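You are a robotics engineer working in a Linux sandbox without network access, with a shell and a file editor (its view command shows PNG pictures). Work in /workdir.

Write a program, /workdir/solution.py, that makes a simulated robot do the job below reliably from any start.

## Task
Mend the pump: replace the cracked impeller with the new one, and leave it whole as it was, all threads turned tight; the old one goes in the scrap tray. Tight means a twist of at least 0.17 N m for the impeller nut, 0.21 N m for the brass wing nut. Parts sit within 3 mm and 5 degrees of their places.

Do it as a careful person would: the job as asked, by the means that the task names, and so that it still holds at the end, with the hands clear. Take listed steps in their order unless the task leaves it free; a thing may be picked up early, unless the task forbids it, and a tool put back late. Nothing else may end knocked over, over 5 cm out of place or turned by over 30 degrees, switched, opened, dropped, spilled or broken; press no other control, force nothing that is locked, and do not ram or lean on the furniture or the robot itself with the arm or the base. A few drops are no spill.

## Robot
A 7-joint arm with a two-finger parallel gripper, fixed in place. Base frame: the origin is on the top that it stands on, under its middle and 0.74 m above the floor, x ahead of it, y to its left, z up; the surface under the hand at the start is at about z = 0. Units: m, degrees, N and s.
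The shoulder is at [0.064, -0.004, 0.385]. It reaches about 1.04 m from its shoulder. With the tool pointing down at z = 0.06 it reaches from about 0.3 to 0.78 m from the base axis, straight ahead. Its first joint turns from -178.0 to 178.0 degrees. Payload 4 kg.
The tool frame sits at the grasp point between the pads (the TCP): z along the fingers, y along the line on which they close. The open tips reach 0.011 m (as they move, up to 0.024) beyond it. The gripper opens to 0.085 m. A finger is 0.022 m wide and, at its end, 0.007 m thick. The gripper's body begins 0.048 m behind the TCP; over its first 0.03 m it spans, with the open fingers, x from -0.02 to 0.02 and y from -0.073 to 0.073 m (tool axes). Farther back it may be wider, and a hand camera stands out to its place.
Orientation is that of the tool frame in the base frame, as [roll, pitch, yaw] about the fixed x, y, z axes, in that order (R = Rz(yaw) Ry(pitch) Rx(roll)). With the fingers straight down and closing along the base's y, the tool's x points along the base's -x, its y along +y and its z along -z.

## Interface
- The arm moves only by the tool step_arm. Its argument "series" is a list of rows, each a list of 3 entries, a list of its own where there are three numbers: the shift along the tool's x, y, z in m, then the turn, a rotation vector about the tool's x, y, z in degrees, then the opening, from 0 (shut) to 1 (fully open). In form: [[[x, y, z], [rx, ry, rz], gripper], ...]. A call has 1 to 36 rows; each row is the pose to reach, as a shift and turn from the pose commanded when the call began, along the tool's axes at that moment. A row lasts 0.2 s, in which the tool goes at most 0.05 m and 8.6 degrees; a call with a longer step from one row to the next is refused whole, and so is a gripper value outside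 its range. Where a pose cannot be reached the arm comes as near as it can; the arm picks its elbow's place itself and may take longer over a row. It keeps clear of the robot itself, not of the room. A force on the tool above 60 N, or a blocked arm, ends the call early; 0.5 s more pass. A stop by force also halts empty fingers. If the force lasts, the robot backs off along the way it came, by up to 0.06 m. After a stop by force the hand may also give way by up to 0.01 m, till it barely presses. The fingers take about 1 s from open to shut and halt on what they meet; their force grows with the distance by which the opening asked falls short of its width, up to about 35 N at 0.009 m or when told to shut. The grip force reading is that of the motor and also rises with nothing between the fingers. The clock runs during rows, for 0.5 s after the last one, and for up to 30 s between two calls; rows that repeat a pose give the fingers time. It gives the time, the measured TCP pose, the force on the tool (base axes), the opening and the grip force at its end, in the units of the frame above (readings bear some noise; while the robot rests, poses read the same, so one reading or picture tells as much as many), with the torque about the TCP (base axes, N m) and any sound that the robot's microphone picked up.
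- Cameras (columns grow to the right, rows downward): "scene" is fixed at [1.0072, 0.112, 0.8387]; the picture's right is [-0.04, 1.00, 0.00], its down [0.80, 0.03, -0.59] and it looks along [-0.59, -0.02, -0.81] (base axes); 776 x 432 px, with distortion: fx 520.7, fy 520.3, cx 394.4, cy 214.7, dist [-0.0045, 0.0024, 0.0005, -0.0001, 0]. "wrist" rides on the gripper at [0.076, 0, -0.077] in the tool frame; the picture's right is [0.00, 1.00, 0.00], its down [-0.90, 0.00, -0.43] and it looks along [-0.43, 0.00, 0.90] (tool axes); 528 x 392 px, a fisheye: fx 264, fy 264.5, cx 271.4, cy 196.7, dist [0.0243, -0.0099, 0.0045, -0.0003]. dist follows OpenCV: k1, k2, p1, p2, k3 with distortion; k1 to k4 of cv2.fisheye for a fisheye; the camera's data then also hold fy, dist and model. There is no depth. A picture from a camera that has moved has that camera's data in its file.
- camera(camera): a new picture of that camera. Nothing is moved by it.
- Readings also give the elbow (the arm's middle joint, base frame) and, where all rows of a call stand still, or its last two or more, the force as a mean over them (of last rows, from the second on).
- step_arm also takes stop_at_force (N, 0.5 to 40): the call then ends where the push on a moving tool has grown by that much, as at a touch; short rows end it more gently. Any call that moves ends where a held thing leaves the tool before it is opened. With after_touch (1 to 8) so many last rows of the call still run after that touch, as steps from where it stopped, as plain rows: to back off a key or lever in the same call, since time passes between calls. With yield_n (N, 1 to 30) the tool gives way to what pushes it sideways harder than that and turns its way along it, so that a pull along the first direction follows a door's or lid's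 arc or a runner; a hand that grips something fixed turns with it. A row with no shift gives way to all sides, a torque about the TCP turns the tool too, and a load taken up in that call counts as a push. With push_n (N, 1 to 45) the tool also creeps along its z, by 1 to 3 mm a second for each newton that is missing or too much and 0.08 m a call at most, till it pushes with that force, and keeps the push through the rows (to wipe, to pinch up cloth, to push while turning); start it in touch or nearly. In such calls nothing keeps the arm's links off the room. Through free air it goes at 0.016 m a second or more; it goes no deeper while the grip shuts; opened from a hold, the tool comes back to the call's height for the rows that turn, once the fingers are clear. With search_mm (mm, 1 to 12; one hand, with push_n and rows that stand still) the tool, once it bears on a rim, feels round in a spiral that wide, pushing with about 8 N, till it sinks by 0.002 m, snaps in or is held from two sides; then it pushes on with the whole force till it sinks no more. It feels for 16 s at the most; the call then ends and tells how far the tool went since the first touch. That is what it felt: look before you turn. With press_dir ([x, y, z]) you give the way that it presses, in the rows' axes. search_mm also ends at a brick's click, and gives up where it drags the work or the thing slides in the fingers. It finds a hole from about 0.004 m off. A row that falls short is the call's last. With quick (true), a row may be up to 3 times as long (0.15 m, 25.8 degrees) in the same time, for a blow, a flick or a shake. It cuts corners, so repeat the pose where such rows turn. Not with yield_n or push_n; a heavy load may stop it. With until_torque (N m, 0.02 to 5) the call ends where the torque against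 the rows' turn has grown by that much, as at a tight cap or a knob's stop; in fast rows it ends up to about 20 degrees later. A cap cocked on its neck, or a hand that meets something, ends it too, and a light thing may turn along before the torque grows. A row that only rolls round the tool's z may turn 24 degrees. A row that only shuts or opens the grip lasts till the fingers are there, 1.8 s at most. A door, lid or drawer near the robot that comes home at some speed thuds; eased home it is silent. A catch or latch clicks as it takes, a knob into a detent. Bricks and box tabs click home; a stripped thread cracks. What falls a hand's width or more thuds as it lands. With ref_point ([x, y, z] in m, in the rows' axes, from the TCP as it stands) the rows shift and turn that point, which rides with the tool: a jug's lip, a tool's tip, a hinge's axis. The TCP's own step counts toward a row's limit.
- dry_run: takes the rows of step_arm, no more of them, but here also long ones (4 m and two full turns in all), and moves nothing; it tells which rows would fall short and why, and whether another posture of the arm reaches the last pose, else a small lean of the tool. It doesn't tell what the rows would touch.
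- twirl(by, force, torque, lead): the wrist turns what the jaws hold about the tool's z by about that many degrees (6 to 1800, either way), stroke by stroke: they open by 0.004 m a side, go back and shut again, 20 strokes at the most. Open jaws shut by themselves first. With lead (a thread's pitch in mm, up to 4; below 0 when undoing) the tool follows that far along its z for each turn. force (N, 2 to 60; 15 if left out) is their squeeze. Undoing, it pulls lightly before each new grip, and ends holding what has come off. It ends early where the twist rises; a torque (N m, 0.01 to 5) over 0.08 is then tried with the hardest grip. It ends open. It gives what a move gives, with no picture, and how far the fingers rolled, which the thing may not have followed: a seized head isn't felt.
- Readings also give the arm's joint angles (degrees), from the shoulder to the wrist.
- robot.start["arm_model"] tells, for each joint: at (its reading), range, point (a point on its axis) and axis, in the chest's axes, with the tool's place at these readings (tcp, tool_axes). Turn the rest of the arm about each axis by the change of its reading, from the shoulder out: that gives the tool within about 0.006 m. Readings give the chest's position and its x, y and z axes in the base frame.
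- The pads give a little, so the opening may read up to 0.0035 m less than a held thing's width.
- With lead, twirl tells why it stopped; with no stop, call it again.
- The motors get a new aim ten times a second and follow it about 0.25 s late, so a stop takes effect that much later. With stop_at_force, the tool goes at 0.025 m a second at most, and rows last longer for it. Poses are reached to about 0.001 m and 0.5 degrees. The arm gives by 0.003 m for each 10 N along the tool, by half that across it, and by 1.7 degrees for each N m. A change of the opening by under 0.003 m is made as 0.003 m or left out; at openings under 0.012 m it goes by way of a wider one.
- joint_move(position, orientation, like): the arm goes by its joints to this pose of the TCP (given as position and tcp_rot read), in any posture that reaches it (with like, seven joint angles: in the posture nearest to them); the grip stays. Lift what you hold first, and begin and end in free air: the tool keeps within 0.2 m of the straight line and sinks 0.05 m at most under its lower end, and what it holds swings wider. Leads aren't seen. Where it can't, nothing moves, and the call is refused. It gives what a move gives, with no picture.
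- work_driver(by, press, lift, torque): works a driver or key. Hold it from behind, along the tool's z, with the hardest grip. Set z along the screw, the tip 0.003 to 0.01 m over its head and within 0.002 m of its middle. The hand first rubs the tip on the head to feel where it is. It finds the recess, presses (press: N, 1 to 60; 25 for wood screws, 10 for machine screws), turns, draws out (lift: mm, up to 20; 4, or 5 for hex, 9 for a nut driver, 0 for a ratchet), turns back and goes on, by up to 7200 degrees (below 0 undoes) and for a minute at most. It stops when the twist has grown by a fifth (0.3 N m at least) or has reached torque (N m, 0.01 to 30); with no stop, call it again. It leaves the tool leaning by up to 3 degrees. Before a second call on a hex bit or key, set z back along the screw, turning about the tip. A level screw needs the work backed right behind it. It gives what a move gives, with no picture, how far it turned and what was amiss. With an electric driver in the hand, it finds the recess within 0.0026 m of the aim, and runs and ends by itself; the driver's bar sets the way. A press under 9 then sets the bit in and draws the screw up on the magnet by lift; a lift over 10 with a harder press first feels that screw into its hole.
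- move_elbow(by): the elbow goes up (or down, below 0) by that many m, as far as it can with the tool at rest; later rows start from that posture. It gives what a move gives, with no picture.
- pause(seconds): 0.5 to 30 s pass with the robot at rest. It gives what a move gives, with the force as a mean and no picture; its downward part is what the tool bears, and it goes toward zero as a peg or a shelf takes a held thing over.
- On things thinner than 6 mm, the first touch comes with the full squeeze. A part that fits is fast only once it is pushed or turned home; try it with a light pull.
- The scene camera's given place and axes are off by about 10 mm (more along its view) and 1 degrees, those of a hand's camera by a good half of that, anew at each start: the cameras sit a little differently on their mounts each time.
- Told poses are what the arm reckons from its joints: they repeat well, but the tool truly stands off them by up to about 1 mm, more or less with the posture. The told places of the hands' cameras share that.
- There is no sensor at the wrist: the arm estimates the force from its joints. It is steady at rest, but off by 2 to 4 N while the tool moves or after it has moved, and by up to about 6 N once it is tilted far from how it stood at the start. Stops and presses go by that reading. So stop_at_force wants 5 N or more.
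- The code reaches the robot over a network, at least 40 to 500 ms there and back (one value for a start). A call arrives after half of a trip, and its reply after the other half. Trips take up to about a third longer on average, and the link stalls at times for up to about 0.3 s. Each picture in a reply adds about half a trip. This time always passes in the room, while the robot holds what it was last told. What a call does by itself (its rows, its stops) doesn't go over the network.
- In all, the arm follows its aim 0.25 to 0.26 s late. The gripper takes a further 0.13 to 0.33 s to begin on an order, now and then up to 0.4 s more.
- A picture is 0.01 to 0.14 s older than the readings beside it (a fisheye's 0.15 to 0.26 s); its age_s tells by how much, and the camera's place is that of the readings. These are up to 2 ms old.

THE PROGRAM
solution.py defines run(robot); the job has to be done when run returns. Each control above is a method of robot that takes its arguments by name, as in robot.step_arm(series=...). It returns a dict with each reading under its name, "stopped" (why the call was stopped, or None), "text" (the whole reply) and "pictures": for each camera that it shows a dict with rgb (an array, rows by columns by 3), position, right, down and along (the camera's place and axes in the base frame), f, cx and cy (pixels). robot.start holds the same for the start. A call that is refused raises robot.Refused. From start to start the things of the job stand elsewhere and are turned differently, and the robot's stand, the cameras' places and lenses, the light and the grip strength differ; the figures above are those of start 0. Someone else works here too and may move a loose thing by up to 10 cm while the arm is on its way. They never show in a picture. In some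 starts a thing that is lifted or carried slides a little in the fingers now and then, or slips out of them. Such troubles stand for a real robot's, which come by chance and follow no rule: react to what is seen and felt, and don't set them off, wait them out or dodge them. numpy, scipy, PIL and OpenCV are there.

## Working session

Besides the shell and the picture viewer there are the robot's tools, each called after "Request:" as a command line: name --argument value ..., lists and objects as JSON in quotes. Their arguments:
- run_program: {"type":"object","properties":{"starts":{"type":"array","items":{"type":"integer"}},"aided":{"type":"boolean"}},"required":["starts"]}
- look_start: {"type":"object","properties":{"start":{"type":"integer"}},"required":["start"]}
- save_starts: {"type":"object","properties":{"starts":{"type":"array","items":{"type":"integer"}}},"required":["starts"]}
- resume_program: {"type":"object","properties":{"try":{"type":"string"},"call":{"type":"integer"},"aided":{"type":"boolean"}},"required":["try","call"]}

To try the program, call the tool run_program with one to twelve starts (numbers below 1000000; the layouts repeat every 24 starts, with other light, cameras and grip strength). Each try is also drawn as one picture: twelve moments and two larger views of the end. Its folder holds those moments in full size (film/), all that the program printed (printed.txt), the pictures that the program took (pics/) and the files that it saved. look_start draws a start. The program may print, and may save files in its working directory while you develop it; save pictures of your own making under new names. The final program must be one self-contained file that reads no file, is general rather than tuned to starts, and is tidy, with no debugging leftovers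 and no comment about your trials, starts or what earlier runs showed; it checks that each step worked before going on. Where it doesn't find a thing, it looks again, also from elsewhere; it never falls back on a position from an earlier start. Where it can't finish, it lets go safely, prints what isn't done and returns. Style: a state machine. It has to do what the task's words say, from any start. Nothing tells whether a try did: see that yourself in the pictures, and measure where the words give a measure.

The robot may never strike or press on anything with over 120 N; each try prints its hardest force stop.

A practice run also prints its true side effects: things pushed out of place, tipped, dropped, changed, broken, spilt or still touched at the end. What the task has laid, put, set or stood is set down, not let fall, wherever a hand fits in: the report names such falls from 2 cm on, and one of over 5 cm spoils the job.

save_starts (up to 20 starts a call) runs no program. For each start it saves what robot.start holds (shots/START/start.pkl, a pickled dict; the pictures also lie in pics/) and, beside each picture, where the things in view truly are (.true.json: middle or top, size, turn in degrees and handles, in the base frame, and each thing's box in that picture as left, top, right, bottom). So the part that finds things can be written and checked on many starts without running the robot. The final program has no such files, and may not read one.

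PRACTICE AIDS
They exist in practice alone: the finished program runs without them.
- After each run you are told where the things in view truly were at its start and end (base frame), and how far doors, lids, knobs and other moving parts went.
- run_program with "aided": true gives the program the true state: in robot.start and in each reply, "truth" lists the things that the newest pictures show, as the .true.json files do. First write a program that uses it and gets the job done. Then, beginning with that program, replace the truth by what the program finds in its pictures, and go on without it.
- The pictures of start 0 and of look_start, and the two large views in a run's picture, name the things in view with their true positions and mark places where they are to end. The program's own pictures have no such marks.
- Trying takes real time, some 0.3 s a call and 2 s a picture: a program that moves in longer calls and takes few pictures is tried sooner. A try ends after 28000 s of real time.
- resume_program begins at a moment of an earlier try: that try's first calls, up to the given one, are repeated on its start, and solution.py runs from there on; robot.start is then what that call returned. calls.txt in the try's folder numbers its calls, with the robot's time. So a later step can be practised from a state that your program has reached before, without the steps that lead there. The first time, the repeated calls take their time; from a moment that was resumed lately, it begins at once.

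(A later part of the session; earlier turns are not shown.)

```bash
cd /workdir; cat dev/20_hand.py dev/35_room.py
```

```text
# ---------------------------------------------------------------- the arm

Aim = namedtuple("Aim", "place heading pitch rot opening")


def tool_axes(heading, pitch):
    return spin("z", heading) @ np.diag([1.0, -1.0, -1.0]) @ spin("y", pitch)


class Hand:
    """Moves the tool by place, heading (the direction of its x) and pitch (fingers from down toward the heading)."""

    def __init__(self, robot):
        self.robot = robot
        start = robot.start
        self.shoulder = np.array(start["chest position"][:2]) + start["arm_model"]["point"][0][:2]
        self.note(start)
        self.opening, self.pitch = min(self.gap, FULL_OPEN), 0.0
        self.resync()

    def note(self, reply):
        self.pos = np.array(reply["position"], float)
        self.rot = Rotation.from_euler("xyz", reply["tcp_rot"], degrees=True).as_matrix()
        self.gap = reply["finger_gap"]
        self.twist = reply["wrist_torque"][2]
        self.joints = reply["joint angles"]
        trace(self, reply)  # DEV
        return reply

    def resync(self, near=None):
        """Takes the measured pose as the commanded one."""
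        near = self.bearing(self.pos) + self.joints[6] if near is None else near
        self.aim, self.aim_rot = self.pos.copy(), self.rot.copy()
        self.heading = near + wrap(bearing_of(self.rot[:, 1]) + 90 - near)

    def bearing(self, place):
        """The heading at which the wrist is in the middle of its range."""
        return bearing_of(place[:2] - self.shoulder)

    def reach(self, place):
        return apart(place, self.shoulder)

    def handy(self, place, heading, period=360.0, about=0.0):
        """The equal of this heading that lies nearest the middle of the wrist's range."""
        middle = self.bearing(place) + about
        return middle + wrap(heading - middle, period)

    def lean(self, wrist):
        """Degrees by which the fingers must swing outward (below 0: inward) to bring this wrist within reach."""
        r = self.reach(wrist)
        far = np.sqrt(np.maximum(ARM_FAR ** 2 - (wrist[..., 2] - SHOULDER_Z) ** 2, 0.1))
        return np.degrees(np.arcsin(np.clip((r - np.clip(r, ARM_NEAR, far)) / WRIST_LENGTH, -0.7, 0.7)))

    def at_ease(self, rots, places):
        """Which of these tool poses the arm takes without leaning, and with its elbow well up."""
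        wrists = places - WRIST_LENGTH * rots[..., 2]
        nearest = np.interp(rots[..., 2, 2], [-1, -0.5], [ARM_NEAR, 0.38])
        return (self.lean(wrists) == 0) & (self.reach(wrists) > nearest)

    def attitude(self, place, heading, pitch=0.0):
        rot = tool_axes(heading, pitch)
        wrist = place - WRIST_LENGTH * rot[:, 2]
        return Rotation.from_rotvec(at(unit(self.bearing(wrist) - 90), 0) * self.lean(wrist), True).as_matrix() @ rot

    def path(self, start, place, heading, pitch, step, turn):
        """Poses along the straight line from a pose on, no farther apart than asked."""
        first, last = np.append(start.place, start[1:3]), np.append(place, [heading, pitch])
        slip = Rotation.from_matrix(self.attitude(*start[:3]).T @ start.rot).as_rotvec()
        count = int(max(1, np.ceil(np.linalg.norm(place - start.place) / step),
                        np.ceil(abs(heading - start.heading) / turn - 1e-6)))
        while True:
            poses = []
            for share in np.arange(1, count + 1) / count:
                *xyz, h, p = first + share * (last - first)
                rot = self.attitude(np.array(xyz), h, p) @ Rotation.from_rotvec((1 - share) * slip).as_matrix()
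                poses.append(Aim(np.array(xyz), h, p, rot, start.opening))
            widest = max(Rotation.from_matrix(a.rot.T @ b.rot).magnitude() for a, b in zip([start] + poses, poses))
            if np.degrees(widest) < max(turn, 7.5) + 1 or count > 300:
                return poses
            count += 1 + count // 4

    def commanded(self):
        return Aim(self.aim, self.heading, self.pitch, self.aim_rot, self.opening)

    def rows(self, poses):
        return [[(self.aim_rot.T @ (pose.place - self.aim)).tolist(),
                 Rotation.from_matrix(self.aim_rot.T @ pose.rot).as_rotvec(degrees=True).tolist(),
                 pose.opening / FULL_OPEN] for pose in poses]

    def follow(self, poses, **guard):
        """Runs through these poses, one a row; False if a guard ended it early."""
        for k in range(0, len(poses), 36):
            part = poses[k:k + 36]
            reply = self.note(self.robot.step_arm(series=self.rows(part), **guard))
            if reply["stopped"] or "out of reach" in reply["text"]:
                self.ended_early(reply, part, guard)
                return False
            self.aim, self.heading, self.pitch, self.aim_rot, self.opening = part[-1]
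        return True

    def move(self, place=None, heading=None, pitch=None, step=0.04, turn=7.5, rest=0, free=True, **guard):
        """Goes there in a straight line and stays for `rest` rows; False if a guard ended it early.

        `free` says that nothing holds the tool, so that its measured pose may correct the reckoned one.
        """
        place = self.aim if place is None else np.array(place, float)
        poses = self.path(self.commanded(), place, self.heading if heading is None else heading,
                          self.pitch if pitch is None else pitch, step, turn)
        if not self.follow(poses + poses[-1:] * rest, **guard):
            return False
        if free:
            self.settle()
        return True

    def settle(self):
        self.aim = self.aim + 0.3 * (self.pos - self.aim)
        drift = Rotation.from_matrix(self.aim_rot.T @ self.rot).as_rotvec()
        self.aim_rot = self.aim_rot @ Rotation.from_rotvec(0.3 * drift).as_matrix()

    def strokes(self, turns, pitch, opening, turn=22.6):
        """Turns a nut by these angles (anticlockwise from above), going back by half a turn between them.

        The fingers begin round the nut and end shut on it. A None among the angles only goes back.
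        """
        poses = [self.commanded()]
        for k, angle in enumerate(turns):
            if k:
                back = -180 * np.sign(turns[-1])
                poses.append(poses[-1]._replace(opening=opening))
                poses += self.path(poses[-1], poses[-1].place, poses[-1].heading + back, 0, 1, 22.6)
            if angle:
                poses.append(poses[-1]._replace(opening=0.0))
                lead = np.array([0, 0, pitch * angle / 360])
                poses += self.path(poses[-1], poses[-1].place + lead, poses[-1].heading + angle, 0, 1, turn)
                poses.append(poses[-1])
        self.follow(poses[1:])

    def ended_early(self, reply, poses, guard):
        """Works out the commanded pose after a stop; a stop that no guard asked for is trouble."""
        place, heading = poses[-1][:2]
        start, first = self.aim, self.heading
        nearest = min([self.commanded()] + poses, key=lambda pose: np.linalg.norm(pose.rot - self.rot)
                      + 10 * np.linalg.norm(pose.place - self.pos))
        self.pitch = nearest.pitch
        self.resync(nearest.heading)
        if not (guard and "asked" in (reply["stopped"] or "")):
            raise Trouble("the arm stopped: " + (reply["stopped"] or "out of reach"))
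        if abs(heading - first) > 1:
            share = (self.heading - first) / (heading - first)
        else:
            share = (self.pos - start) @ (place - start) / max((place - start) @ (place - start), 1e-10)
        share = np.clip(share, 0, 1)
        self.aim, self.heading = start + share * (place - start), first + share * (heading - first)
        self.aim_rot = self.attitude(self.aim, self.heading, self.pitch)

    def roll(self, degrees, rise=0.0, turn=20.0, **guard):
        """Turns about the vertical, anticlockwise from above, in touch with the work."""
        return self.move(self.aim + [0, 0, rise], self.heading + degrees, turn=turn, free=False, **guard)

    def grip(self, opening):
        self.opening = opening
        self.note(self.robot.step_arm(series=[[[0, 0, 0], [0, 0, 0], opening / FULL_OPEN]]))
        return self.gap

    def rise(self, z, step=0.02):
        if self.aim[2] < z - 0.001:
            self.move(at(self.aim, z), step=step)

    def travel(self, place, heading, z=TRAVEL_Z, step=0.04):
        """Up to this height at least, across with the fingers pointing down, and down to it."""
        self.rise(z)
        if self.pitch:
            self.move(pitch=0.0)
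        if self.aim[2] > z + 0.02:
            self.move(at(place, self.aim[2]), heading, step=step)
        self.move(at(place, z), heading, step=step, rest=2)

    def line_up(self, place):
        """Comes to rest at a place in free air, taking out what the arm fell short by."""
        self.move(place, step=0.02, rest=1)
        if np.linalg.norm((place - self.pos)[:2]) > 0.0004:
            self.move(self.aim + 0.7 * at(place - self.pos, 0), rest=1, free=False)

    def feel_down(self, z, force=5.0, step=0.0025):
        """Lowers the tool to z or till it rests on something; True if it does."""
        for _ in range(6):
            before = self.pos[2]
            if self.move(at(self.aim, z), step=step, free=False, stop_at_force=force):
                return False
            if before - self.pos[2] < 0.0008:
                break
        return True

    def comes_free(self):
        """Pulls lightly on the gripped nut: does it lift? If not, the tool goes back."""
        aim, before = self.aim, self.pos[2]
        self.move(aim + [0, 0, 0.005], step=0.001, free=False, stop_at_force=6.0)
        if self.pos[2] - before > 0.003:
            return True
        self.move(aim, free=False)
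        return False

    def tidy_posture(self, place, heading):
        """Goes by the joints to a pose, with the elbow up and the wrist unwound."""
        bearing = self.bearing(place)
        rot = self.attitude(place, heading)
        self.note(self.robot.joint_move(
            position=place.tolist(), orientation=Rotation.from_matrix(rot).as_euler("xyz", degrees=True).tolist(),
            like=[float(bearing), 25.0, 0.0, 100.0, 0.0, 55.0, float(heading - bearing)]))
        self.pitch = 0.0
        self.resync(heading)

    def awkward(self):
        """Has the elbow swung far out, or the wrist flipped over?"""
        off_middle = self.joints[6] - (self.heading - self.bearing(self.pos))
        return abs(self.joints[2]) > 55 or abs(self.joints[4]) > 70 or abs(off_middle) > 60


# ---------------------------------------------------------------- room to move

MAP_RADIUS, MAP_CELL = 0.45, 0.01
PARKING_RADIUS = 0.21
GRASP_PITCHES, RELEASE_PITCHES = np.arange(-45, 61, 15), np.arange(-60, 91, 15)

# A way to take hold of a part, and the pitch at which it is set down again.
Lift = namedtuple("Lift", "place heading pitch opening gap release")
Load = namedtuple("Load", "part pose lift")       # what the hand holds, with its pose in the tool's frame


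def tip_depth(opening):
    """How far the fingertips reach beyond the TCP."""
    return np.sqrt(0.0571 ** 2 - (opening / 2 - 0.005) ** 2) - 0.0331


def hand_balls(opening):
    """The hand and the wrist as balls (x, y, z, radius) in the tool's frame."""
    half, tip = opening / 2, tip_depth(opening)
    side = [(x, half + y, tip, 0) for x in (-0.011, 0.011) for y in (0, 0.007)]
    side += [(x, half + 0.0035, tip - z, 0.0035) for x in (-0.0075, 0, 0.0075) for z in (0.0035, 0.011, 0.02, 0.03)]
    side += [(0, half + 0.011, tip - 0.03, 0.011), (0, half + 0.014, tip - 0.046, 0.014),
             (0, half / 2 + 0.036, -0.045, 0.016), (0, 0.05, -0.068, 0.023), (0.055, 0.03, -0.17, 0.03)]
    body = [(0, 0, -0.07, 0.022), (0, 0, -0.1, 0.042), (0, 0, -0.135, 0.042), (0.083, 0, -0.09, 0.027),
            (-0.052, 0, -0.1, 0.02), (0, 0, -0.18, 0.05), (0, 0, -0.245, 0.05), (0, 0, -WRIST_LENGTH, 0.06)]
    return np.vstack([side, np.array(side) * [1, -1, 1, 1], body])


def part_balls(kind, pose):
    points = put(np.vstack([solid[::max(1, len(solid) // 24)] for solid in kind.shape]), pose)
    return np.column_stack([points, np.zeros(len(points))])


def depth_below(balls, pitch):
    """How far balls in the tool's frame reach below the TCP at this pitch."""
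    pitch = np.radians(pitch)[..., None]
    return (balls[..., 2] * np.cos(pitch) - balls[..., 0] * np.sin(pitch) + balls[..., 3]).max(axis=-1)


def carried(balls, rots, places):
    return np.einsum("nij,bj->nbi", rots, balls[:, :3]) + places[:, None]


def distance(points, solids):
    """How far these points lie outside all the convex solids, at the least."""
    nearest = np.ones(points.shape[:-1])
    for solid in solids:
        faces = np.unique(ConvexHull(solid).equations.round(5), axis=0)
        gap = np.maximum(solid.min(axis=0) - points, points - solid.max(axis=0)).max(axis=-1)
        near = gap < 0.08
        gap[near] = np.maximum(gap[near], (points[near] @ faces[:, :3].T + faces[:, 3]).max(axis=-1))
        nearest = np.minimum(nearest, gap)
    return nearest


class Room:
    """A map of the bench round the pump, with the tall things on it that are no part of the job; plans grips."""

    def __init__(self, hand, centre, views):
        self.hand = hand
        self.cells = at_height(grid(centre, MAP_RADIUS, MAP_CELL), 0)
        patch, count = ndimage.label(self.covered(views))
        dark = ndimage.sum(self.share(views, "dark") > 0.5, patch, np.arange(count + 1))
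        self.walls = ndimage.binary_fill_holes((dark[patch] > 15) & (patch > 0))

    def share(self, views, colour):
        """For each cell, how much of that colour the views show there; not a number where none shows it."""
        clear = np.array([sample(view.clear, view.project(self.cells)) for view in views])
        shade = np.array([sample(view.shade[colour], view.project(self.cells)) for view in views])
        return np.where(clear.sum(axis=0) > 0.5, (clear * shade).sum(axis=0) / (clear.sum(axis=0) + 1e-6), np.nan)

    def covered(self, views):
        return ndimage.binary_opening(self.share(views, "bench") < 0.4, np.ones((3, 3)))

    def distance_to(self, marked, points):
        """How far these points lie from the marked cells, as seen from above; below 0 among them."""
        if not marked.any():
            return np.ones(points.shape[:-1])
        signed = (ndimage.distance_transform_edt(~marked) - ndimage.distance_transform_edt(marked)) * MAP_CELL
        return sample(signed, (points[..., 1::-1] - self.cells[0, 0, 1::-1]) / MAP_CELL)

    def clearance(self, balls, rots, places, solids):
        """The least gap round the hand as it comes straight down to each of these poses.

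        The map shows more of a tall thing than stands there, so a pose that overlaps it a little is only the last choice.
        """
        centres, radii = carried(balls, rots, places), balls[:, 3]
        gaps = [distance(centres + rise * UP, solids) - radii for rise in (0, 0.02, 0.05)]
        walls = np.maximum(self.distance_to(self.walls, centres), centres[..., 2] - HIGH_Z + 0.03) - radii
        return np.min(gaps + [np.maximum(walls, 0.004 + 0.07 * walls)], axis=(0, 2))

    def plain_lift(self, part, solids, suits=lambda heading: True):
        """The usual grip of a standing part, from the heading with the most room; None if there is none."""
        handling = part.kind.handling
        place = part.pose.place + handling.height * UP
        middle = self.hand.bearing(place)
        headings = self.hand.handy(place, yaw_of(part.pose) + handling.turn, handling.period)
        headings = [heading for heading in headings + handling.period * np.arange(-9, 10)
                    if abs(heading - middle) <= WRIST_TURN and suits(heading)]
        rots, places = tool_axes(headings, 0), np.tile(place, (len(headings), 1))
        room = self.clearance(hand_balls(handling.opening), rots, places, solids) * self.hand.at_ease(rots, places)
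        best = np.argmax((room > 0.004) + np.minimum(room, 0.025) - 5e-5 * np.abs(np.array(headings) - middle))
        return Lift(place, headings[best], 0, handling.opening, handling.gap, 0) if room[best] > 0.004 else None

    def righting_lift(self, part, solids):
        """The cost and the grip by which tipping the hand brings a part that lies anyhow nearest to standing."""
        plans = [(np.inf, None)]
        for spot in part.kind.handling.holds:
            directions = spot.directions @ part.pose.rot.T
            slopes = np.abs(directions[:, 2])
            level = directions[slopes <= min(slopes.min() + 0.03, 0.45)]
            if len(level):
                plans += self.lifts_at(part, spot, level, solids)
        return min(plans, key=lambda plan: plan[0])

    def lifts_at(self, part, spot, directions, solids):
        """The best lifts by this hold, with their costs."""
        middle, gap = put(spot.middle, part.pose), spot.width * np.linalg.norm(directions[0, :2])
        tip, shut = tip_depth(gap), hand_balls(gap + 0.005)
        which, side, pitch, shift, depth = np.array(list(itertools.product(
            range(len(directions)), (-90, 90), GRASP_PITCHES, (-0.006, 0, 0.006), (0.005, 0.011)))).T
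        across = directions[which.astype(int)]
        headings = self.hand.handy(middle, bearing_of(across.T) + side)
        rots = tool_axes(headings, pitch)
        places = middle - rots[..., 0] * shift[:, None] - rots[..., 2] * (tip - depth)[:, None]
        floor = np.vstack(part.solids())[:, 2].min()
        places[:, 2] = np.maximum(places[:, 2], floor + 0.001 + depth_below(hand_balls(gap), pitch))
        touches = [np.einsum("nij,ni->nj", rots, middle + end * across * spot.width / 2 - places) for end in (-1, 1)]
        purchase = np.min([np.minimum(tip - touch[:, 2], 0.011 - np.abs(touch[:, 0])) for touch in touches], axis=0)
        keep = (purchase > 0.0003) & self.hand.at_ease(rots, places)
        keep &= np.abs(headings - self.hand.bearing(middle)) <= WRIST_LIMIT
        keep[keep] = (distance(carried(shut, rots[keep], places[keep]), part.solids()) > shut[:, 3] - 0.001).all(axis=1)
        if not keep.any():
            return
        rots, places, headings, pitch, purchase = (x[keep] for x in (rots, places, headings, pitch, purchase))
        costs = self.release_costs(part, rots, places, hand_balls(gap + 0.022))
        cost = costs.min(axis=1) + 0.25 * np.abs(pitch) - 4000 * np.minimum(purchase, 0.005)
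        for spare in (0.022, 0.01):
            hand = hand_balls(gap + spare)
            room = self.clearance(hand, rots, places, solids)
            free = (room > 0.001) & (self.clearance(hand, rots, places, part.solids()) > 0.001)
            total = np.where(free, cost - 4000 * np.minimum(room, 0.012) - 2000 * spare, np.inf)
            k = np.argmin(total)
            yield total[k], Lift(places[k], headings[k], pitch[k], gap + spare, gap, RELEASE_PITCHES[costs[k].argmin()])

    @staticmethod
    def release_costs(part, rots, places, hand):
        """For each grip and each pitch: how badly the part would lie, and how far it would tip or fall to get there."""
        balls = part_balls(part.kind, part.pose)
        held = np.einsum("nij,nbi->nbj", rots, balls[:, :3] - places[:, None])
        held, axis = np.concatenate([held, 0 * held[..., :1]], axis=-1), part.pose.rot[:, 2] @ rots
        lying = np.array([tip for _, tip in part.kind.rests[1:]])
        costs = []
        for pitch in RELEASE_PITCHES:
            tilt = np.degrees(np.arccos(np.clip(axis @ tool_axes(0, pitch)[2], -1, 1)))
            rest = lying[np.abs(tilt[:, None] - lying).argmin(axis=1)] * (tilt > part.kind.handling.topples)
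            fall = np.maximum(depth_below(hand, pitch) + 0.002 - depth_below(held, pitch), 0)
            costs.append(60 * (rest > 0) + 0.6 * rest + 0.8 * np.abs(tilt - rest) + 0.25 * abs(pitch)
                         + 2500 * fall + 1000 * (fall > 0.012))
        return np.column_stack(costs)

    def parking(self, load, views, solids, pump):
        """Where the TCP is when the load stands on bare bench near the pump, and the heading that it has there."""
        part, pitch = part_balls(load.part.kind, load.pose), load.lift.release
        hand, covered = hand_balls(load.lift.opening), self.covered(views) | self.walls
        spots = self.cells[::2, ::2].reshape(-1, 3)
        spots = spots[(apart(spots, pump) < PARKING_RADIUS) & (np.abs(self.hand.reach(spots) - 0.5) < 0.18)]
        spots = spots[np.minimum(distance(spots, solids), self.distance_to(covered, spots)) > load.part.kind.radius]
        if not len(spots):
            raise Trouble("there is no room on the bench")
        turns = np.arange(-120, 121, 30)
        spots, turns = np.repeat(spots, len(turns), axis=0), np.tile(turns, len(spots))
        headings = bearing_of((spots[:, :2] - self.hand.shoulder).T) + turns
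        rots = tool_axes(headings, pitch)
        places = spots - rots @ put(load.part.kind.height / 2 * UP, load.pose)
        places[:, 2] = max(depth_below(part, pitch), depth_below(hand_balls(load.lift.gap), pitch) + 0.001)
        footprint = carried(part, rots, places) * [1, 1, 0]
        space = np.minimum(distance(footprint + 0.005 * UP, solids), self.distance_to(covered, footprint)).min(axis=1)
        room = self.clearance(hand, rots, places, solids)
        score = np.minimum(space, 0.05) + 2 * np.minimum(room, 0.025) - 0.1 * apart(spots, self.hand.pos)
        score -= 2e-5 * np.abs(turns)
        score[(space < 0.008) | (room < 0.004) | ~self.hand.at_ease(rots, places)] = -np.inf
        if not np.isfinite(score.max()):
            raise Trouble("there is no room on the bench")
        best = np.argmax(score)
        if rots[best, 2] @ load.pose.rot[:, 2] < np.cos(np.radians(load.part.kind.handling.topples)):
            def worth(k):
                """A part that will not stand yet is laid so that the next grip can right it."""
                laid = Thing(load.part.kind)
                laid.pose = Pose(rots[k] @ load.pose.rot, places[k] + rots[k] @ load.pose.place)
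                return score[k] - 0.001 * min(self.righting_lift(laid, solids)[0], 500)

            best = max((np.argmax(np.where(turns == turn, score - 0.3 * np.abs(apart(spots, pump) - ring), -np.inf))
                        for turn in np.unique(turns) for ring in (0.14, 0.2)), key=worth)
        return places[best], headings[best]
```

```bash
cd /workdir; cat dev/40_job.py
```

```text
# ---------------------------------------------------------------- the job

FAINT, PLAIN, SURE = 0.15, 0.3, 0.45        # qualities of a sighting
MOST_TROUBLES = 16


class Eye:
    """Takes the hand camera round the bench and keeps track of where the things are."""

    def __init__(self, robot, hand, things):
        self.robot, self.hand, self.things = robot, hand, things
        self.mount = np.zeros(6)
        self.pump = self.room = None
        self.pump_views, self.tidy_views = [], []
        self.tray, self.housing = (next(thing for thing in things if thing.kind is kind) for kind in (TRAY, HOUSING))

    def solids(self, but=()):
        """The shapes of the motor and of all things but these, where they are known to be."""
        motor = [put(solid, self.pump) for solid in MOTOR_SHAPE + PINS]
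        return motor + [solid for thing in self.things if thing not in but for solid in thing.solids()]

    def seat_of(self, part):
        return Pose(self.pump.rot, put(part.seat, self.pump))

    def view_from(self, place, turn, z):
        hand = self.hand
        hand.rise(z)
        hand.opening = FULL_OPEN
        if hand.awkward():
            hand.rise(HIGH_Z + 0.05)
            hand.tidy_posture(at(place, HIGH_Z + 0.05), hand.bearing(place) + turn)
        hand.travel(place, hand.bearing(place) + turn, z)
        if hand.gap < FULL_OPEN - 0.003:
            hand.grip(FULL_OPEN)
        reply = self.robot.camera(camera="wrist")
        dump('v', reply, self.mount.copy())  # DEV
        return View(reply["pictures"]["wrist"], self.mount)

    def look_at(self, place):
        """Two views from opposite sides of a place."""
        z = TRAVEL_Z if self.room.distance_to(self.room.walls, place[None])[0] > 0.1 else HIGH_Z
        side = 1 if self.hand.heading > self.hand.bearing(place) else -1
        return [self.view_from(place, turn * side, z) for turn in (80, -80)][::side]

    def first_places(self):
        """Where to look for the pump: where the scene camera points, then all round the arm."""
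        scene, shoulder = self.robot.start["pictures"]["scene"], self.hand.shoulder
        aimed = np.array(scene["position"]) - np.array(scene["along"]) * scene["position"][2] / scene["along"][2]
        yield shoulder + unit(self.hand.bearing(aimed)) * np.clip(self.hand.reach(aimed), 0.35, 0.55)
        for turn in (0, 40, -40, 80, -80, 120, -120):
            yield shoulder + 0.48 * unit(turn)

    def survey(self):
        """Finds the pump, fits the camera's mount to it, and maps the bench round it."""
        for place in self.first_places():
            self.mount[:] = 0
            self.hand.rise(HIGH_Z + 0.06)
            self.hand.tidy_posture(at(place, HIGH_Z + 0.06), self.hand.bearing(place))
            seen = find([self.view_from(place, 0, HIGH_Z + 0.06)], PUMP, place, 0.3)
            if seen.quality < FAINT or not 0.25 < self.hand.reach(seen.pose.place) < 0.75:
                continue
            views = [self.view_from(seen.pose.place, turn, HIGH_Z) for turn in (0, 100, -100)]
            seen = best_of([seen._replace(quality=0), find(views[:1], PUMP, seen.pose.place, 0.04)])
            seen = fit(views, PUMP, seen.pose, reaches=(12, 8, 5, 3, 2), calibrate=True)
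            if seen.quality < SURE:
                continue
            views += [self.view_from(seen.pose.place, turn, 0.19) for turn in (-110, 0, 110)]
            seen = fit(views, PUMP, seen.pose, reaches=(8, 5, 3, 2, 2), calibrate=True)
            log('survey', seen.quality, seen.pose.place, yaw_of(seen.pose), self.mount * 1000)  # DEV
            if seen.quality > SURE:
                return self.map_bench(seen.pose, views)
        raise Trouble("the pump is nowhere to be seen")

    def map_bench(self, pump, views):
        self.place_pump(pump)
        loose = [thing for thing in self.things if not thing.fitted]
        for thing in loose:
            seen = find(self.blinded(views, thing), thing.kind, pump.place, MAP_RADIUS)
            thing.pose = seen.pose if seen.quality > FAINT else None
        self.room = Room(self.hand, pump.place, self.bare(views))

    def place_pump(self, pose):
        self.pump = pose
        for part in self.things:
            if part.fitted:
                part.pose = self.seat_of(part)

    def blinded(self, views, thing):
        """The views without all else that is known; the tray stays, as a thing may lie in it."""
        walls = self.room.cells[self.room.walls] if self.room else ()
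        return [view.without(self.solids(but=(thing, self.tray)), walls) for view in views]

    def bare(self, views):
        """The views without all that is known."""
        tray = [put(solid, self.tray.pose) for solid in TRAY_SHAPE] if self.tray.pose else []
        return [view.without(self.solids() + tray) for view in views]

    def check_pump(self):
        """Looks at the pump, and follows it if it has been moved."""
        kind = CLOSED if self.housing.fitted else MOTOR
        for _ in range(3):
            self.pump_views = self.look_at(self.pump.place)
            seen = fit(self.pump_views, kind, self.pump)
            if seen.quality < SURE:
                seen = best_of([seen, find(self.pump_views, kind, self.pump.place, 0.15)])
            yaw = yaw_of(self.pump) + wrap(yaw_of(seen.pose) - yaw_of(self.pump), 180)
            pose = upright(seen.pose.place, 0, yaw)
            log('  pump', seen.quality, (pose.place - self.pump.place)[:2] * 1000, yaw - yaw_of(self.pump))  # DEV
            if seen.quality < SURE or apart(put(STUDS, pose), put(STUDS, self.pump)).max() < 0.0015:
                return
            self.place_pump(pose)
            self.tidy_views = []

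    def floor_under(self, place):
        """The height of the bench there, or of the tray's floor."""
        if self.tray.pose is None:
            return 0.0
        inside = np.abs((place - self.tray.pose.place) @ self.tray.pose.rot)[:2] < [0.064, 0.049]
        return TRAY_FLOOR * inside.all()

    def on_bench(self, views, thing, centre, radius):
        views = self.blinded(views, thing)
        seen = find(views, thing.kind, centre, radius)
        if seen.pose and thing is not self.tray and self.floor_under(seen.pose.place):
            seen = find(views, thing.kind, seen.pose.place, 0.03, TRAY_FLOOR)
        if seen.pose and thing.kind.period == 60 and tilt_of(seen.pose) < 1:
            seen = seen._replace(pose=upright(seen.pose.place, seen.pose.place[2], hex_yaw(views, seen.pose)))
        return seen

    def on_seat(self, views, part):
        """The best sighting of the part standing on its seat, or higher up on the same pin."""
        seat, kind = self.seat_of(part), part.kind
        slack = ON_BENCH + [0, 0, 0.01, 0, 0, 0]
        sightings = [fit(views, kind, upright(seat.place, z, yaw_of(seat) + turn), slack)
                     for z in np.arange(seat.place[2], 0.12, 0.006) for turn in range(0, 180 if kind is WING else 1, 20)]
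        return best_of(seen for seen in sightings if apart(seen.pose.place, seat.place) < 0.003)

    def on_pump(self, part):
        """The best sighting of a part that lies on the pump in any way."""
        views, kind = self.pump_views, part.kind
        if kind.pieces[0].colour == "grey" and self.tidy_views:
            views = [view.compared(earlier) for view, earlier in zip(views, self.tidy_views)]
        alike = [thing for thing in self.things
                 if thing is not part and thing.kind.pieces[0].colour == kind.pieces[0].colour == "brass"]
        views = [view.without([solid for thing in alike for solid in thing.solids()]) for view in views]
        floor = LID_Z if self.housing.fitted and part is not self.housing else FLANGE_Z
        resting = find(views, kind, self.pump.place, 0.07, floor)
        askew = find_askew(views, kind, self.pump.place, 0.07, FLANGE_Z, 0.15)
        sightings = [self.on_seat(views, part), askew._replace(quality=askew.quality - 0.08)]
        if resting.pose:
            sightings.append(best_of([resting, fit(views, kind, resting.pose, ANYHOW)]))
        log('  on pump', [round(seen.quality, 2) for seen in sightings])  # DEV
        return best_of(sightings)

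    def look_for(self, thing, centre):
        """Looks for a thing about this place, and again from right above it; True if it is there."""
        at_pump = apart(centre, self.pump.place) < 0.07
        if at_pump:
            self.check_pump()
        seen = self.on_bench(self.pump_views if at_pump else self.look_at(centre), thing, centre, 0.22)
        above = self.on_pump(thing) if at_pump and thing is not self.tray else Sighting(None, 0.0)
        log('  look', thing.kind.name, centre[:2], seen.quality, above.quality)  # DEV
        if seen.quality > FAINT and apart(seen.pose.place, centre) > 0.04 and seen.quality > above.quality - 0.2:
            seen = self.on_bench(self.look_at(seen.pose.place), thing, seen.pose.place, 0.05)
        if above.quality > max(seen.quality, SURE):
            seen = above
        if seen.quality < PLAIN:
            return False
        thing.pose = seen.pose
        if tilt_of(seen.pose) < 8:
            thing.pose = upright(seen.pose.place, seen.pose.place[2], yaw_of(seen.pose))
            if thing.seat is not None and thing.pose.place[2] > FLANGE_Z - 0.01:
                thing.fitted = apart(thing.pose.place, self.seat_of(thing).place) < 0.003 and thing.pose.place[2] < 0.119
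        report(self, thing, seen)  # DEV
        return True

    def places_round_pump(self):
        places = [self.pump.place + at(0.25 * unit(angle), 0) for angle in range(0, 360, 60)]
        return [place for place in places if 0.22 < self.hand.reach(place) < 0.76
                and self.room.distance_to(self.room.walls, place[None])[0] > 0]


class Job:
    """The state machine. Each state is a method that returns the name of the next one."""

    def __init__(self, robot):
        self.robot, self.hand = robot, Hand(robot)
        self.wings = [Thing(WING, stud, True) for stud in STUDS]
        housing, nut = Thing(HOUSING, FLANGE_Z * UP, True), Thing(NUT, 0.109 * UP, True)
        old, new, self.tray = Thing(OLD, 0.084 * UP, True), Thing(NEW, 0.084 * UP), Thing(TRAY)
        self.eye = Eye(robot, self.hand, self.wings + [housing, nut, old, self.tray, new])
        self.steps = ([("strip", part) for part in self.wings + [housing, nut]] + [("scrap", old)]
                      + [("build", part) for part in [new, nut, housing] + self.wings])
        self.load = None

    @property
    def part(self):
        return self.steps[0][1]

    def run(self):
        state, troubles = "survey", 0
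        while state != "end":
            try:
                log('==', state, self.part.kind.name if self.steps else '', self.hand.time)  # DEV
                state = getattr(self, state)()
            except (Trouble, self.robot.Refused) as trouble:
                troubles += 1
                print(f"Trouble in {state}: {trouble}")
                log('TROUBLE', state, trouble, self.hand.time)  # DEV
                state = "recover" if troubles < MOST_TROUBLES else "give_up"

    # -------- states

    def survey(self):
        self.eye.survey()
        return "next_step"

    def next_step(self):
        self.eye.check_pump()
        self.eye.tidy_views = self.eye.pump_views
        return self.steps[0][0] if self.steps else "inspect"

    def strip(self):
        """Takes the part off the pump and stands it on the bench."""
        if self.part.fitted:
            self.take_off(self.part)
            self.park()
        self.stand_up(self.part)
        return self.step_done()

    def scrap(self):
        """Sets the old impeller down in the tray."""
        old, tray = self.part, self.tray
        self.locate(tray)
        if old.fitted:
            self.take_off(old)
        else:
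            self.grasp(old, self.stand_up(old))
        height = TRAY_FLOOR + old.kind.handling.height
        self.set_down(at(tray.pose.place, height), self.hand.bearing(tray.pose.place))
        self.locate(old)
        if not self.eye.floor_under(old.middle()) or old.pose.place[2] > 0.02:
            raise Trouble("the cracked impeller is not in the tray")
        return self.step_done()

    def build(self):
        """Puts the part on its seat; a nut is turned tight."""
        part, hand = self.part, self.hand
        thread = part.kind.handling.thread
        self.grasp(part, self.stand_up(part))
        self.put_on(part)
        if thread:
            self.tighten(thread)
        self.let_go(part.kind.handling.opening)
        return self.step_done()

    def inspect(self):
        for wing in self.wings:
            seen = self.eye.on_seat(self.eye.pump_views, wing)
            log('  inspect', seen.quality, seen.pose and seen.pose.place)  # DEV
            if seen.quality < PLAIN or seen.pose.place[2] > wing.seat[2] + 0.004:
                self.steps.append(("build", wing))
                raise Trouble("a wing nut is not down on the housing")
        self.hand.rise(HIGH_Z)
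        print("The pump is mended and tight; the cracked impeller is in the scrap tray.")
        return "end"

    def recover(self):
        """Empties the hand and finds out where the part of this step has got to."""
        if self.eye.room is None:
            return "survey"
        self.empty_hand()
        if not self.steps:
            return "next_step"
        self.part.fitted = False
        self.locate(self.part)
        if not self.part.fitted:
            self.stand_up(self.part)
        self.eye.check_pump()
        return self.steps[0][0]

    def give_up(self):
        for ending in (self.empty_hand, lambda: self.let_go(0.06), lambda: self.hand.rise(HIGH_Z)):
            try:
                ending()
            except (Trouble, self.robot.Refused) as trouble:
                print(f"Trouble in letting go: {trouble}")
        print("Not done: " + ", ".join(f"{state} the {part.kind.name}" for state, part in self.steps))
        return "end"

    def step_done(self):
        self.steps.pop(0)
        return "next_step"

    # -------- finding and fetching

    def locate(self, thing):
        """Looks for a thing where it was last, on and about the pump, on its seat by touch, and farther off."""
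        eye, last = self.eye, self.eye.pump.place if thing.pose is None else thing.middle()
        near = [last] if apart(last, eye.pump.place) > 0.07 else []
        if any(eye.look_for(thing, place) for place in near + [eye.pump.place]) or self.feels_seated(thing):
            return
        if not any(eye.look_for(thing, place) for place in sorted(eye.places_round_pump(), key=lambda p: apart(p, last))):
            raise Trouble(f"the {thing.kind.name} is nowhere to be seen")

    def feels_seated(self, thing):
        """Shuts the fingers where they would take the thing off its seat: is it there?"""
        if not self.steps or thing is not self.part or thing.kind is WING:
            return False
        last, thing.pose = thing.pose, self.eye.seat_of(thing)
        try:
            self.grasp(thing, self.seat_lift(thing))
            thing.fitted = True
        except Trouble:
            thing.pose = last
        self.let_go(thing.kind.handling.opening)
        return thing.fitted

    def stand_up(self, part):
        """Brings the part to stand on the bench where its plain grip can take it, and returns that grip."""
        eye, hand = self.eye, self.hand

        def suits(heading):
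            seat = eye.seat_of(part)
            return abs(self.seating_heading(part, yaw_of(part.pose) - heading) - hand.bearing(seat.place)) < 120

        for _ in range(7):
            if not part.fitted:
                self.locate(part)
            if part.fitted:
                self.take_off(part)
            else:
                standing = tilt_of(part.pose) < 1 and abs(part.pose.place[2] - eye.floor_under(part.middle())) < 0.002
                lift = standing and eye.room.plain_lift(part, eye.solids(but=[part]), suits)
                if lift:
                    return lift
                _, lift = eye.room.righting_lift(part, eye.solids(but=[part]))
                if lift is None:
                    raise Trouble(f"the fingers cannot get at the {part.kind.name}")
                log('  righting', tilt_of(part.pose), lift)  # DEV
                self.grasp(part, lift)
            self.park()
        raise Trouble(f"the {part.kind.name} does not come to stand")

    def grasp(self, part, lift):
        hand = self.hand
        hand.opening = lift.opening
        hand.travel(lift.place, lift.heading, max(TRAVEL_Z, lift.place[2] + 0.07))
        if lift.pitch:
            hand.move(pitch=lift.pitch)
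        hand.line_up(lift.place + 0.05 * UP)
        hand.feel_down(lift.place[2], 7.0, 0.005)
        if hand.pos[2] > lift.place[2] + 0.003:
            raise Trouble(f"something is in the way of the {part.kind.name}")
        log('  grasp', part.kind.name, hand.pos, lift.heading - hand.bearing(lift.place))  # DEV
        if not max(lift.gap - 0.006, 0.002) < hand.grip(0) < lift.gap + 0.005:
            raise Trouble(f"the fingers missed the {part.kind.name}")
        rot = tool_axes(lift.heading, lift.pitch)
        self.load = Load(part, Pose(rot.T @ part.pose.rot, (part.pose.place - lift.place) @ rot), lift)

    def check_load(self):
        if self.hand.gap < max(0.5 * self.load.lift.gap, 0.002):
            raise Trouble(f"the {self.load.part.kind.name} slipped out of the fingers")

    def carry(self, place, heading):
        """Takes the load over the pump's height to above a place."""
        hand, (part, pose, lift) = self.hand, self.load
        balls = np.vstack([part_balls(part.kind, pose), hand_balls(lift.gap)])
        pitches = np.linspace(min(lift.pitch, lift.release, 0), max(lift.pitch, lift.release, 0), 7)
        z = OVER_PUMP_Z + depth_below(balls, pitches).max()
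        hand.rise(z, 0.01)
        self.check_load()
        hand.travel(place, heading, z, 0.025)
        if lift.release:
            hand.move(pitch=lift.release, rest=2)
        self.check_load()

    def park(self):
        eye = self.eye
        self.set_down(*eye.room.parking(self.load, eye.bare(eye.pump_views), eye.solids(but=[self.load.part]),
                                        eye.pump.place))

    def set_down(self, place, heading):
        hand, (part, pose, lift) = self.hand, self.load
        self.carry(place, heading)
        hand.move(place + 0.06 * UP, step=0.02)
        if not hand.feel_down(place[2] + 0.012, 7.0, 0.005):
            hand.feel_down(place[2] - 0.012)
        self.check_load()
        log('  down', hand.pos[2] - place[2], place, heading - hand.bearing(place))  # DEV
        if hand.pos[2] > place[2] + 0.015:
            raise Trouble(f"something is in the way where the {part.kind.name} is to stand")
        self.let_go(lift.opening)

    def let_go(self, opening):
        """Opens the fingers and draws them up; a load is noted where it was left."""
        hand = self.hand
        if self.load:
            part, pose, _ = self.load
            part.pose = Pose(hand.rot @ pose.rot, hand.pos + hand.rot @ pose.place)
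        self.load = None
        hand.grip(opening)
        hand.rise(max(hand.aim[2] + 0.05, TRAVEL_Z))

    def empty_hand(self):
        """Puts down on the bench what the fingers still hold, unless it is fast on the pump."""
        hand = self.hand
        if self.load and hand.grip(0) > max(0.5 * self.load.lift.gap, 0.002) and hand.comes_free():
            self.load.part.fitted = False
            self.park()
        elif self.load or hand.gap < FULL_OPEN - 0.003:
            self.let_go(self.load.lift.opening if self.load else max(hand.opening, min(hand.gap + 0.02, FULL_OPEN)))

    # -------- work on the pump

    def seat_lift(self, part):
        handling = part.kind.handling
        place = part.pose.place + handling.height * UP
        about = -40 if handling.thread else 0
        heading = self.hand.handy(place, yaw_of(part.pose) + handling.turn, handling.period, about)
        return Lift(place, heading, 0, handling.opening, handling.gap, 0)

    def take_off(self, part):
        """Grips the part on the pump, undoes it if it is a nut, and ends with it loose in the hand."""
        hand, seat, thread = self.hand, self.eye.seat_of(part), part.kind.handling.thread
        yaw = yaw_of(seat)
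        if part.kind is WING:
            seen = self.eye.on_seat(self.eye.pump_views, part)
            if seen.quality < PLAIN:
                raise Trouble("the wing nut is not seen on its stud")
            part.pose, yaw = seen.pose, yaw_of(seen.pose)
        z = part.pose.place[2] if part.pose.place[2] > seat.place[2] + 0.002 else seat.place[2]
        part.pose = upright(seat.place, z, yaw)
        self.grasp(part, self.seat_lift(part))
        if thread and not hand.comes_free():
            first = hand.bearing(seat.place) + 90 - hand.heading
            halves = int(np.ceil((360 * (thread.start - z) / thread.pitch + 150 - first) / 180))
            hand.strokes([first] + [180] * max(halves, 0), thread.pitch, thread.opening)
            for tries in itertools.count():
                if hand.comes_free():
                    break
                if tries > 6:
                    raise Trouble(f"the {part.kind.name} does not come undone")
                hand.strokes([None, 180], thread.pitch, thread.opening)
        part.fitted = False

    def seating_heading(self, part, yaw_in_hand):
        seat = self.eye.seat_of(part)
        return self.hand.handy(seat.place, yaw_of(seat) - yaw_in_hand, part.kind.period)

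    def put_on(self, part):
        """Lowers the held part over its pin, feeling round if it does not go down; a nut is started on its thread."""
        hand, handling, seat = self.hand, part.kind.handling, self.eye.seat_of(part).place
        thread = handling.thread
        if thread:
            heading, rests, slack, swings = hand.bearing(seat) + WRIST_TURN, thread.start, 0.0045, []
        else:
            heading = self.seating_heading(part, yaw_of(part.pose) - self.load.lift.heading)
            rests, slack, swings = seat[2], 0.007, [1.5, -1.5] if part.kind is HOUSING else [12, -12, 24, -24]
        shifts = [0.0014 * unit(heading + angle) for angle in (0, 180, 90, 270)]
        above = OVER_PUMP_Z - 0.01 + handling.height
        self.carry(seat, heading)
        for shift, swing in [(0, 0)] + [(0, swing) for swing in swings] + [(shift, 0) for shift in shifts]:
            hand.move(heading=heading + swing)
            hand.line_up(at(seat[:2] + shift, above))
            hand.feel_down(rests + handling.height - 0.005, 6.0)
            self.check_load()
            high = hand.pos[2] - handling.height - rests
            log('  rests', high, shift, swing)  # DEV
            if abs(high) < slack and (not thread or self.catches(thread)):
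                part.fitted = True
                return
            hand.rise(above, 0.005)
        raise Trouble(f"the {part.kind.name} does not go on")

    def catches(self, thread):
        """Turns a nut as far as the wrist goes in one grip: has it caught the thread?"""
        self.hand.strokes([-2 * WRIST_TURN], thread.pitch, thread.opening)
        return not self.hand.comes_free()

    def tighten(self, thread):
        """Runs a started nut down, then turns it on in small steps, weighing the twist by letting go after each."""
        hand, started = self.hand, 2 * WRIST_TURN
        handling, middle = self.load.part.kind.handling, hand.bearing(hand.pos)
        hand.grip(thread.opening)
        hand.move(at(hand.aim, thread.start + handling.height - thread.pitch * started / 360), free=False)
        halves, rest = divmod(thread.play - started - 135, 180)
        hand.strokes([None, -135] + [-180] * halves + [-rest], thread.pitch, thread.opening)
        twists = [0.0]
        while twists[-1] < thread.twist and len(twists) < 50:
            step = 8 if twists[-1] > 0.12 else 22
            back = [None] if hand.heading - step < middle - WRIST_TURN else []
            hand.strokes(back + [-step], 0, thread.opening, 5)
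            gripped = hand.twist
            hand.grip(handling.gap + 0.009)
            twists.append(gripped - hand.twist)
        log('  twists', np.round(twists, 2).tolist())  # DEV
        if max(twists) < thread.least + 0.03:
            raise Trouble(f"the {self.load.part.kind.name} does not get tight")


def run(robot):
    Job(robot).run()
```

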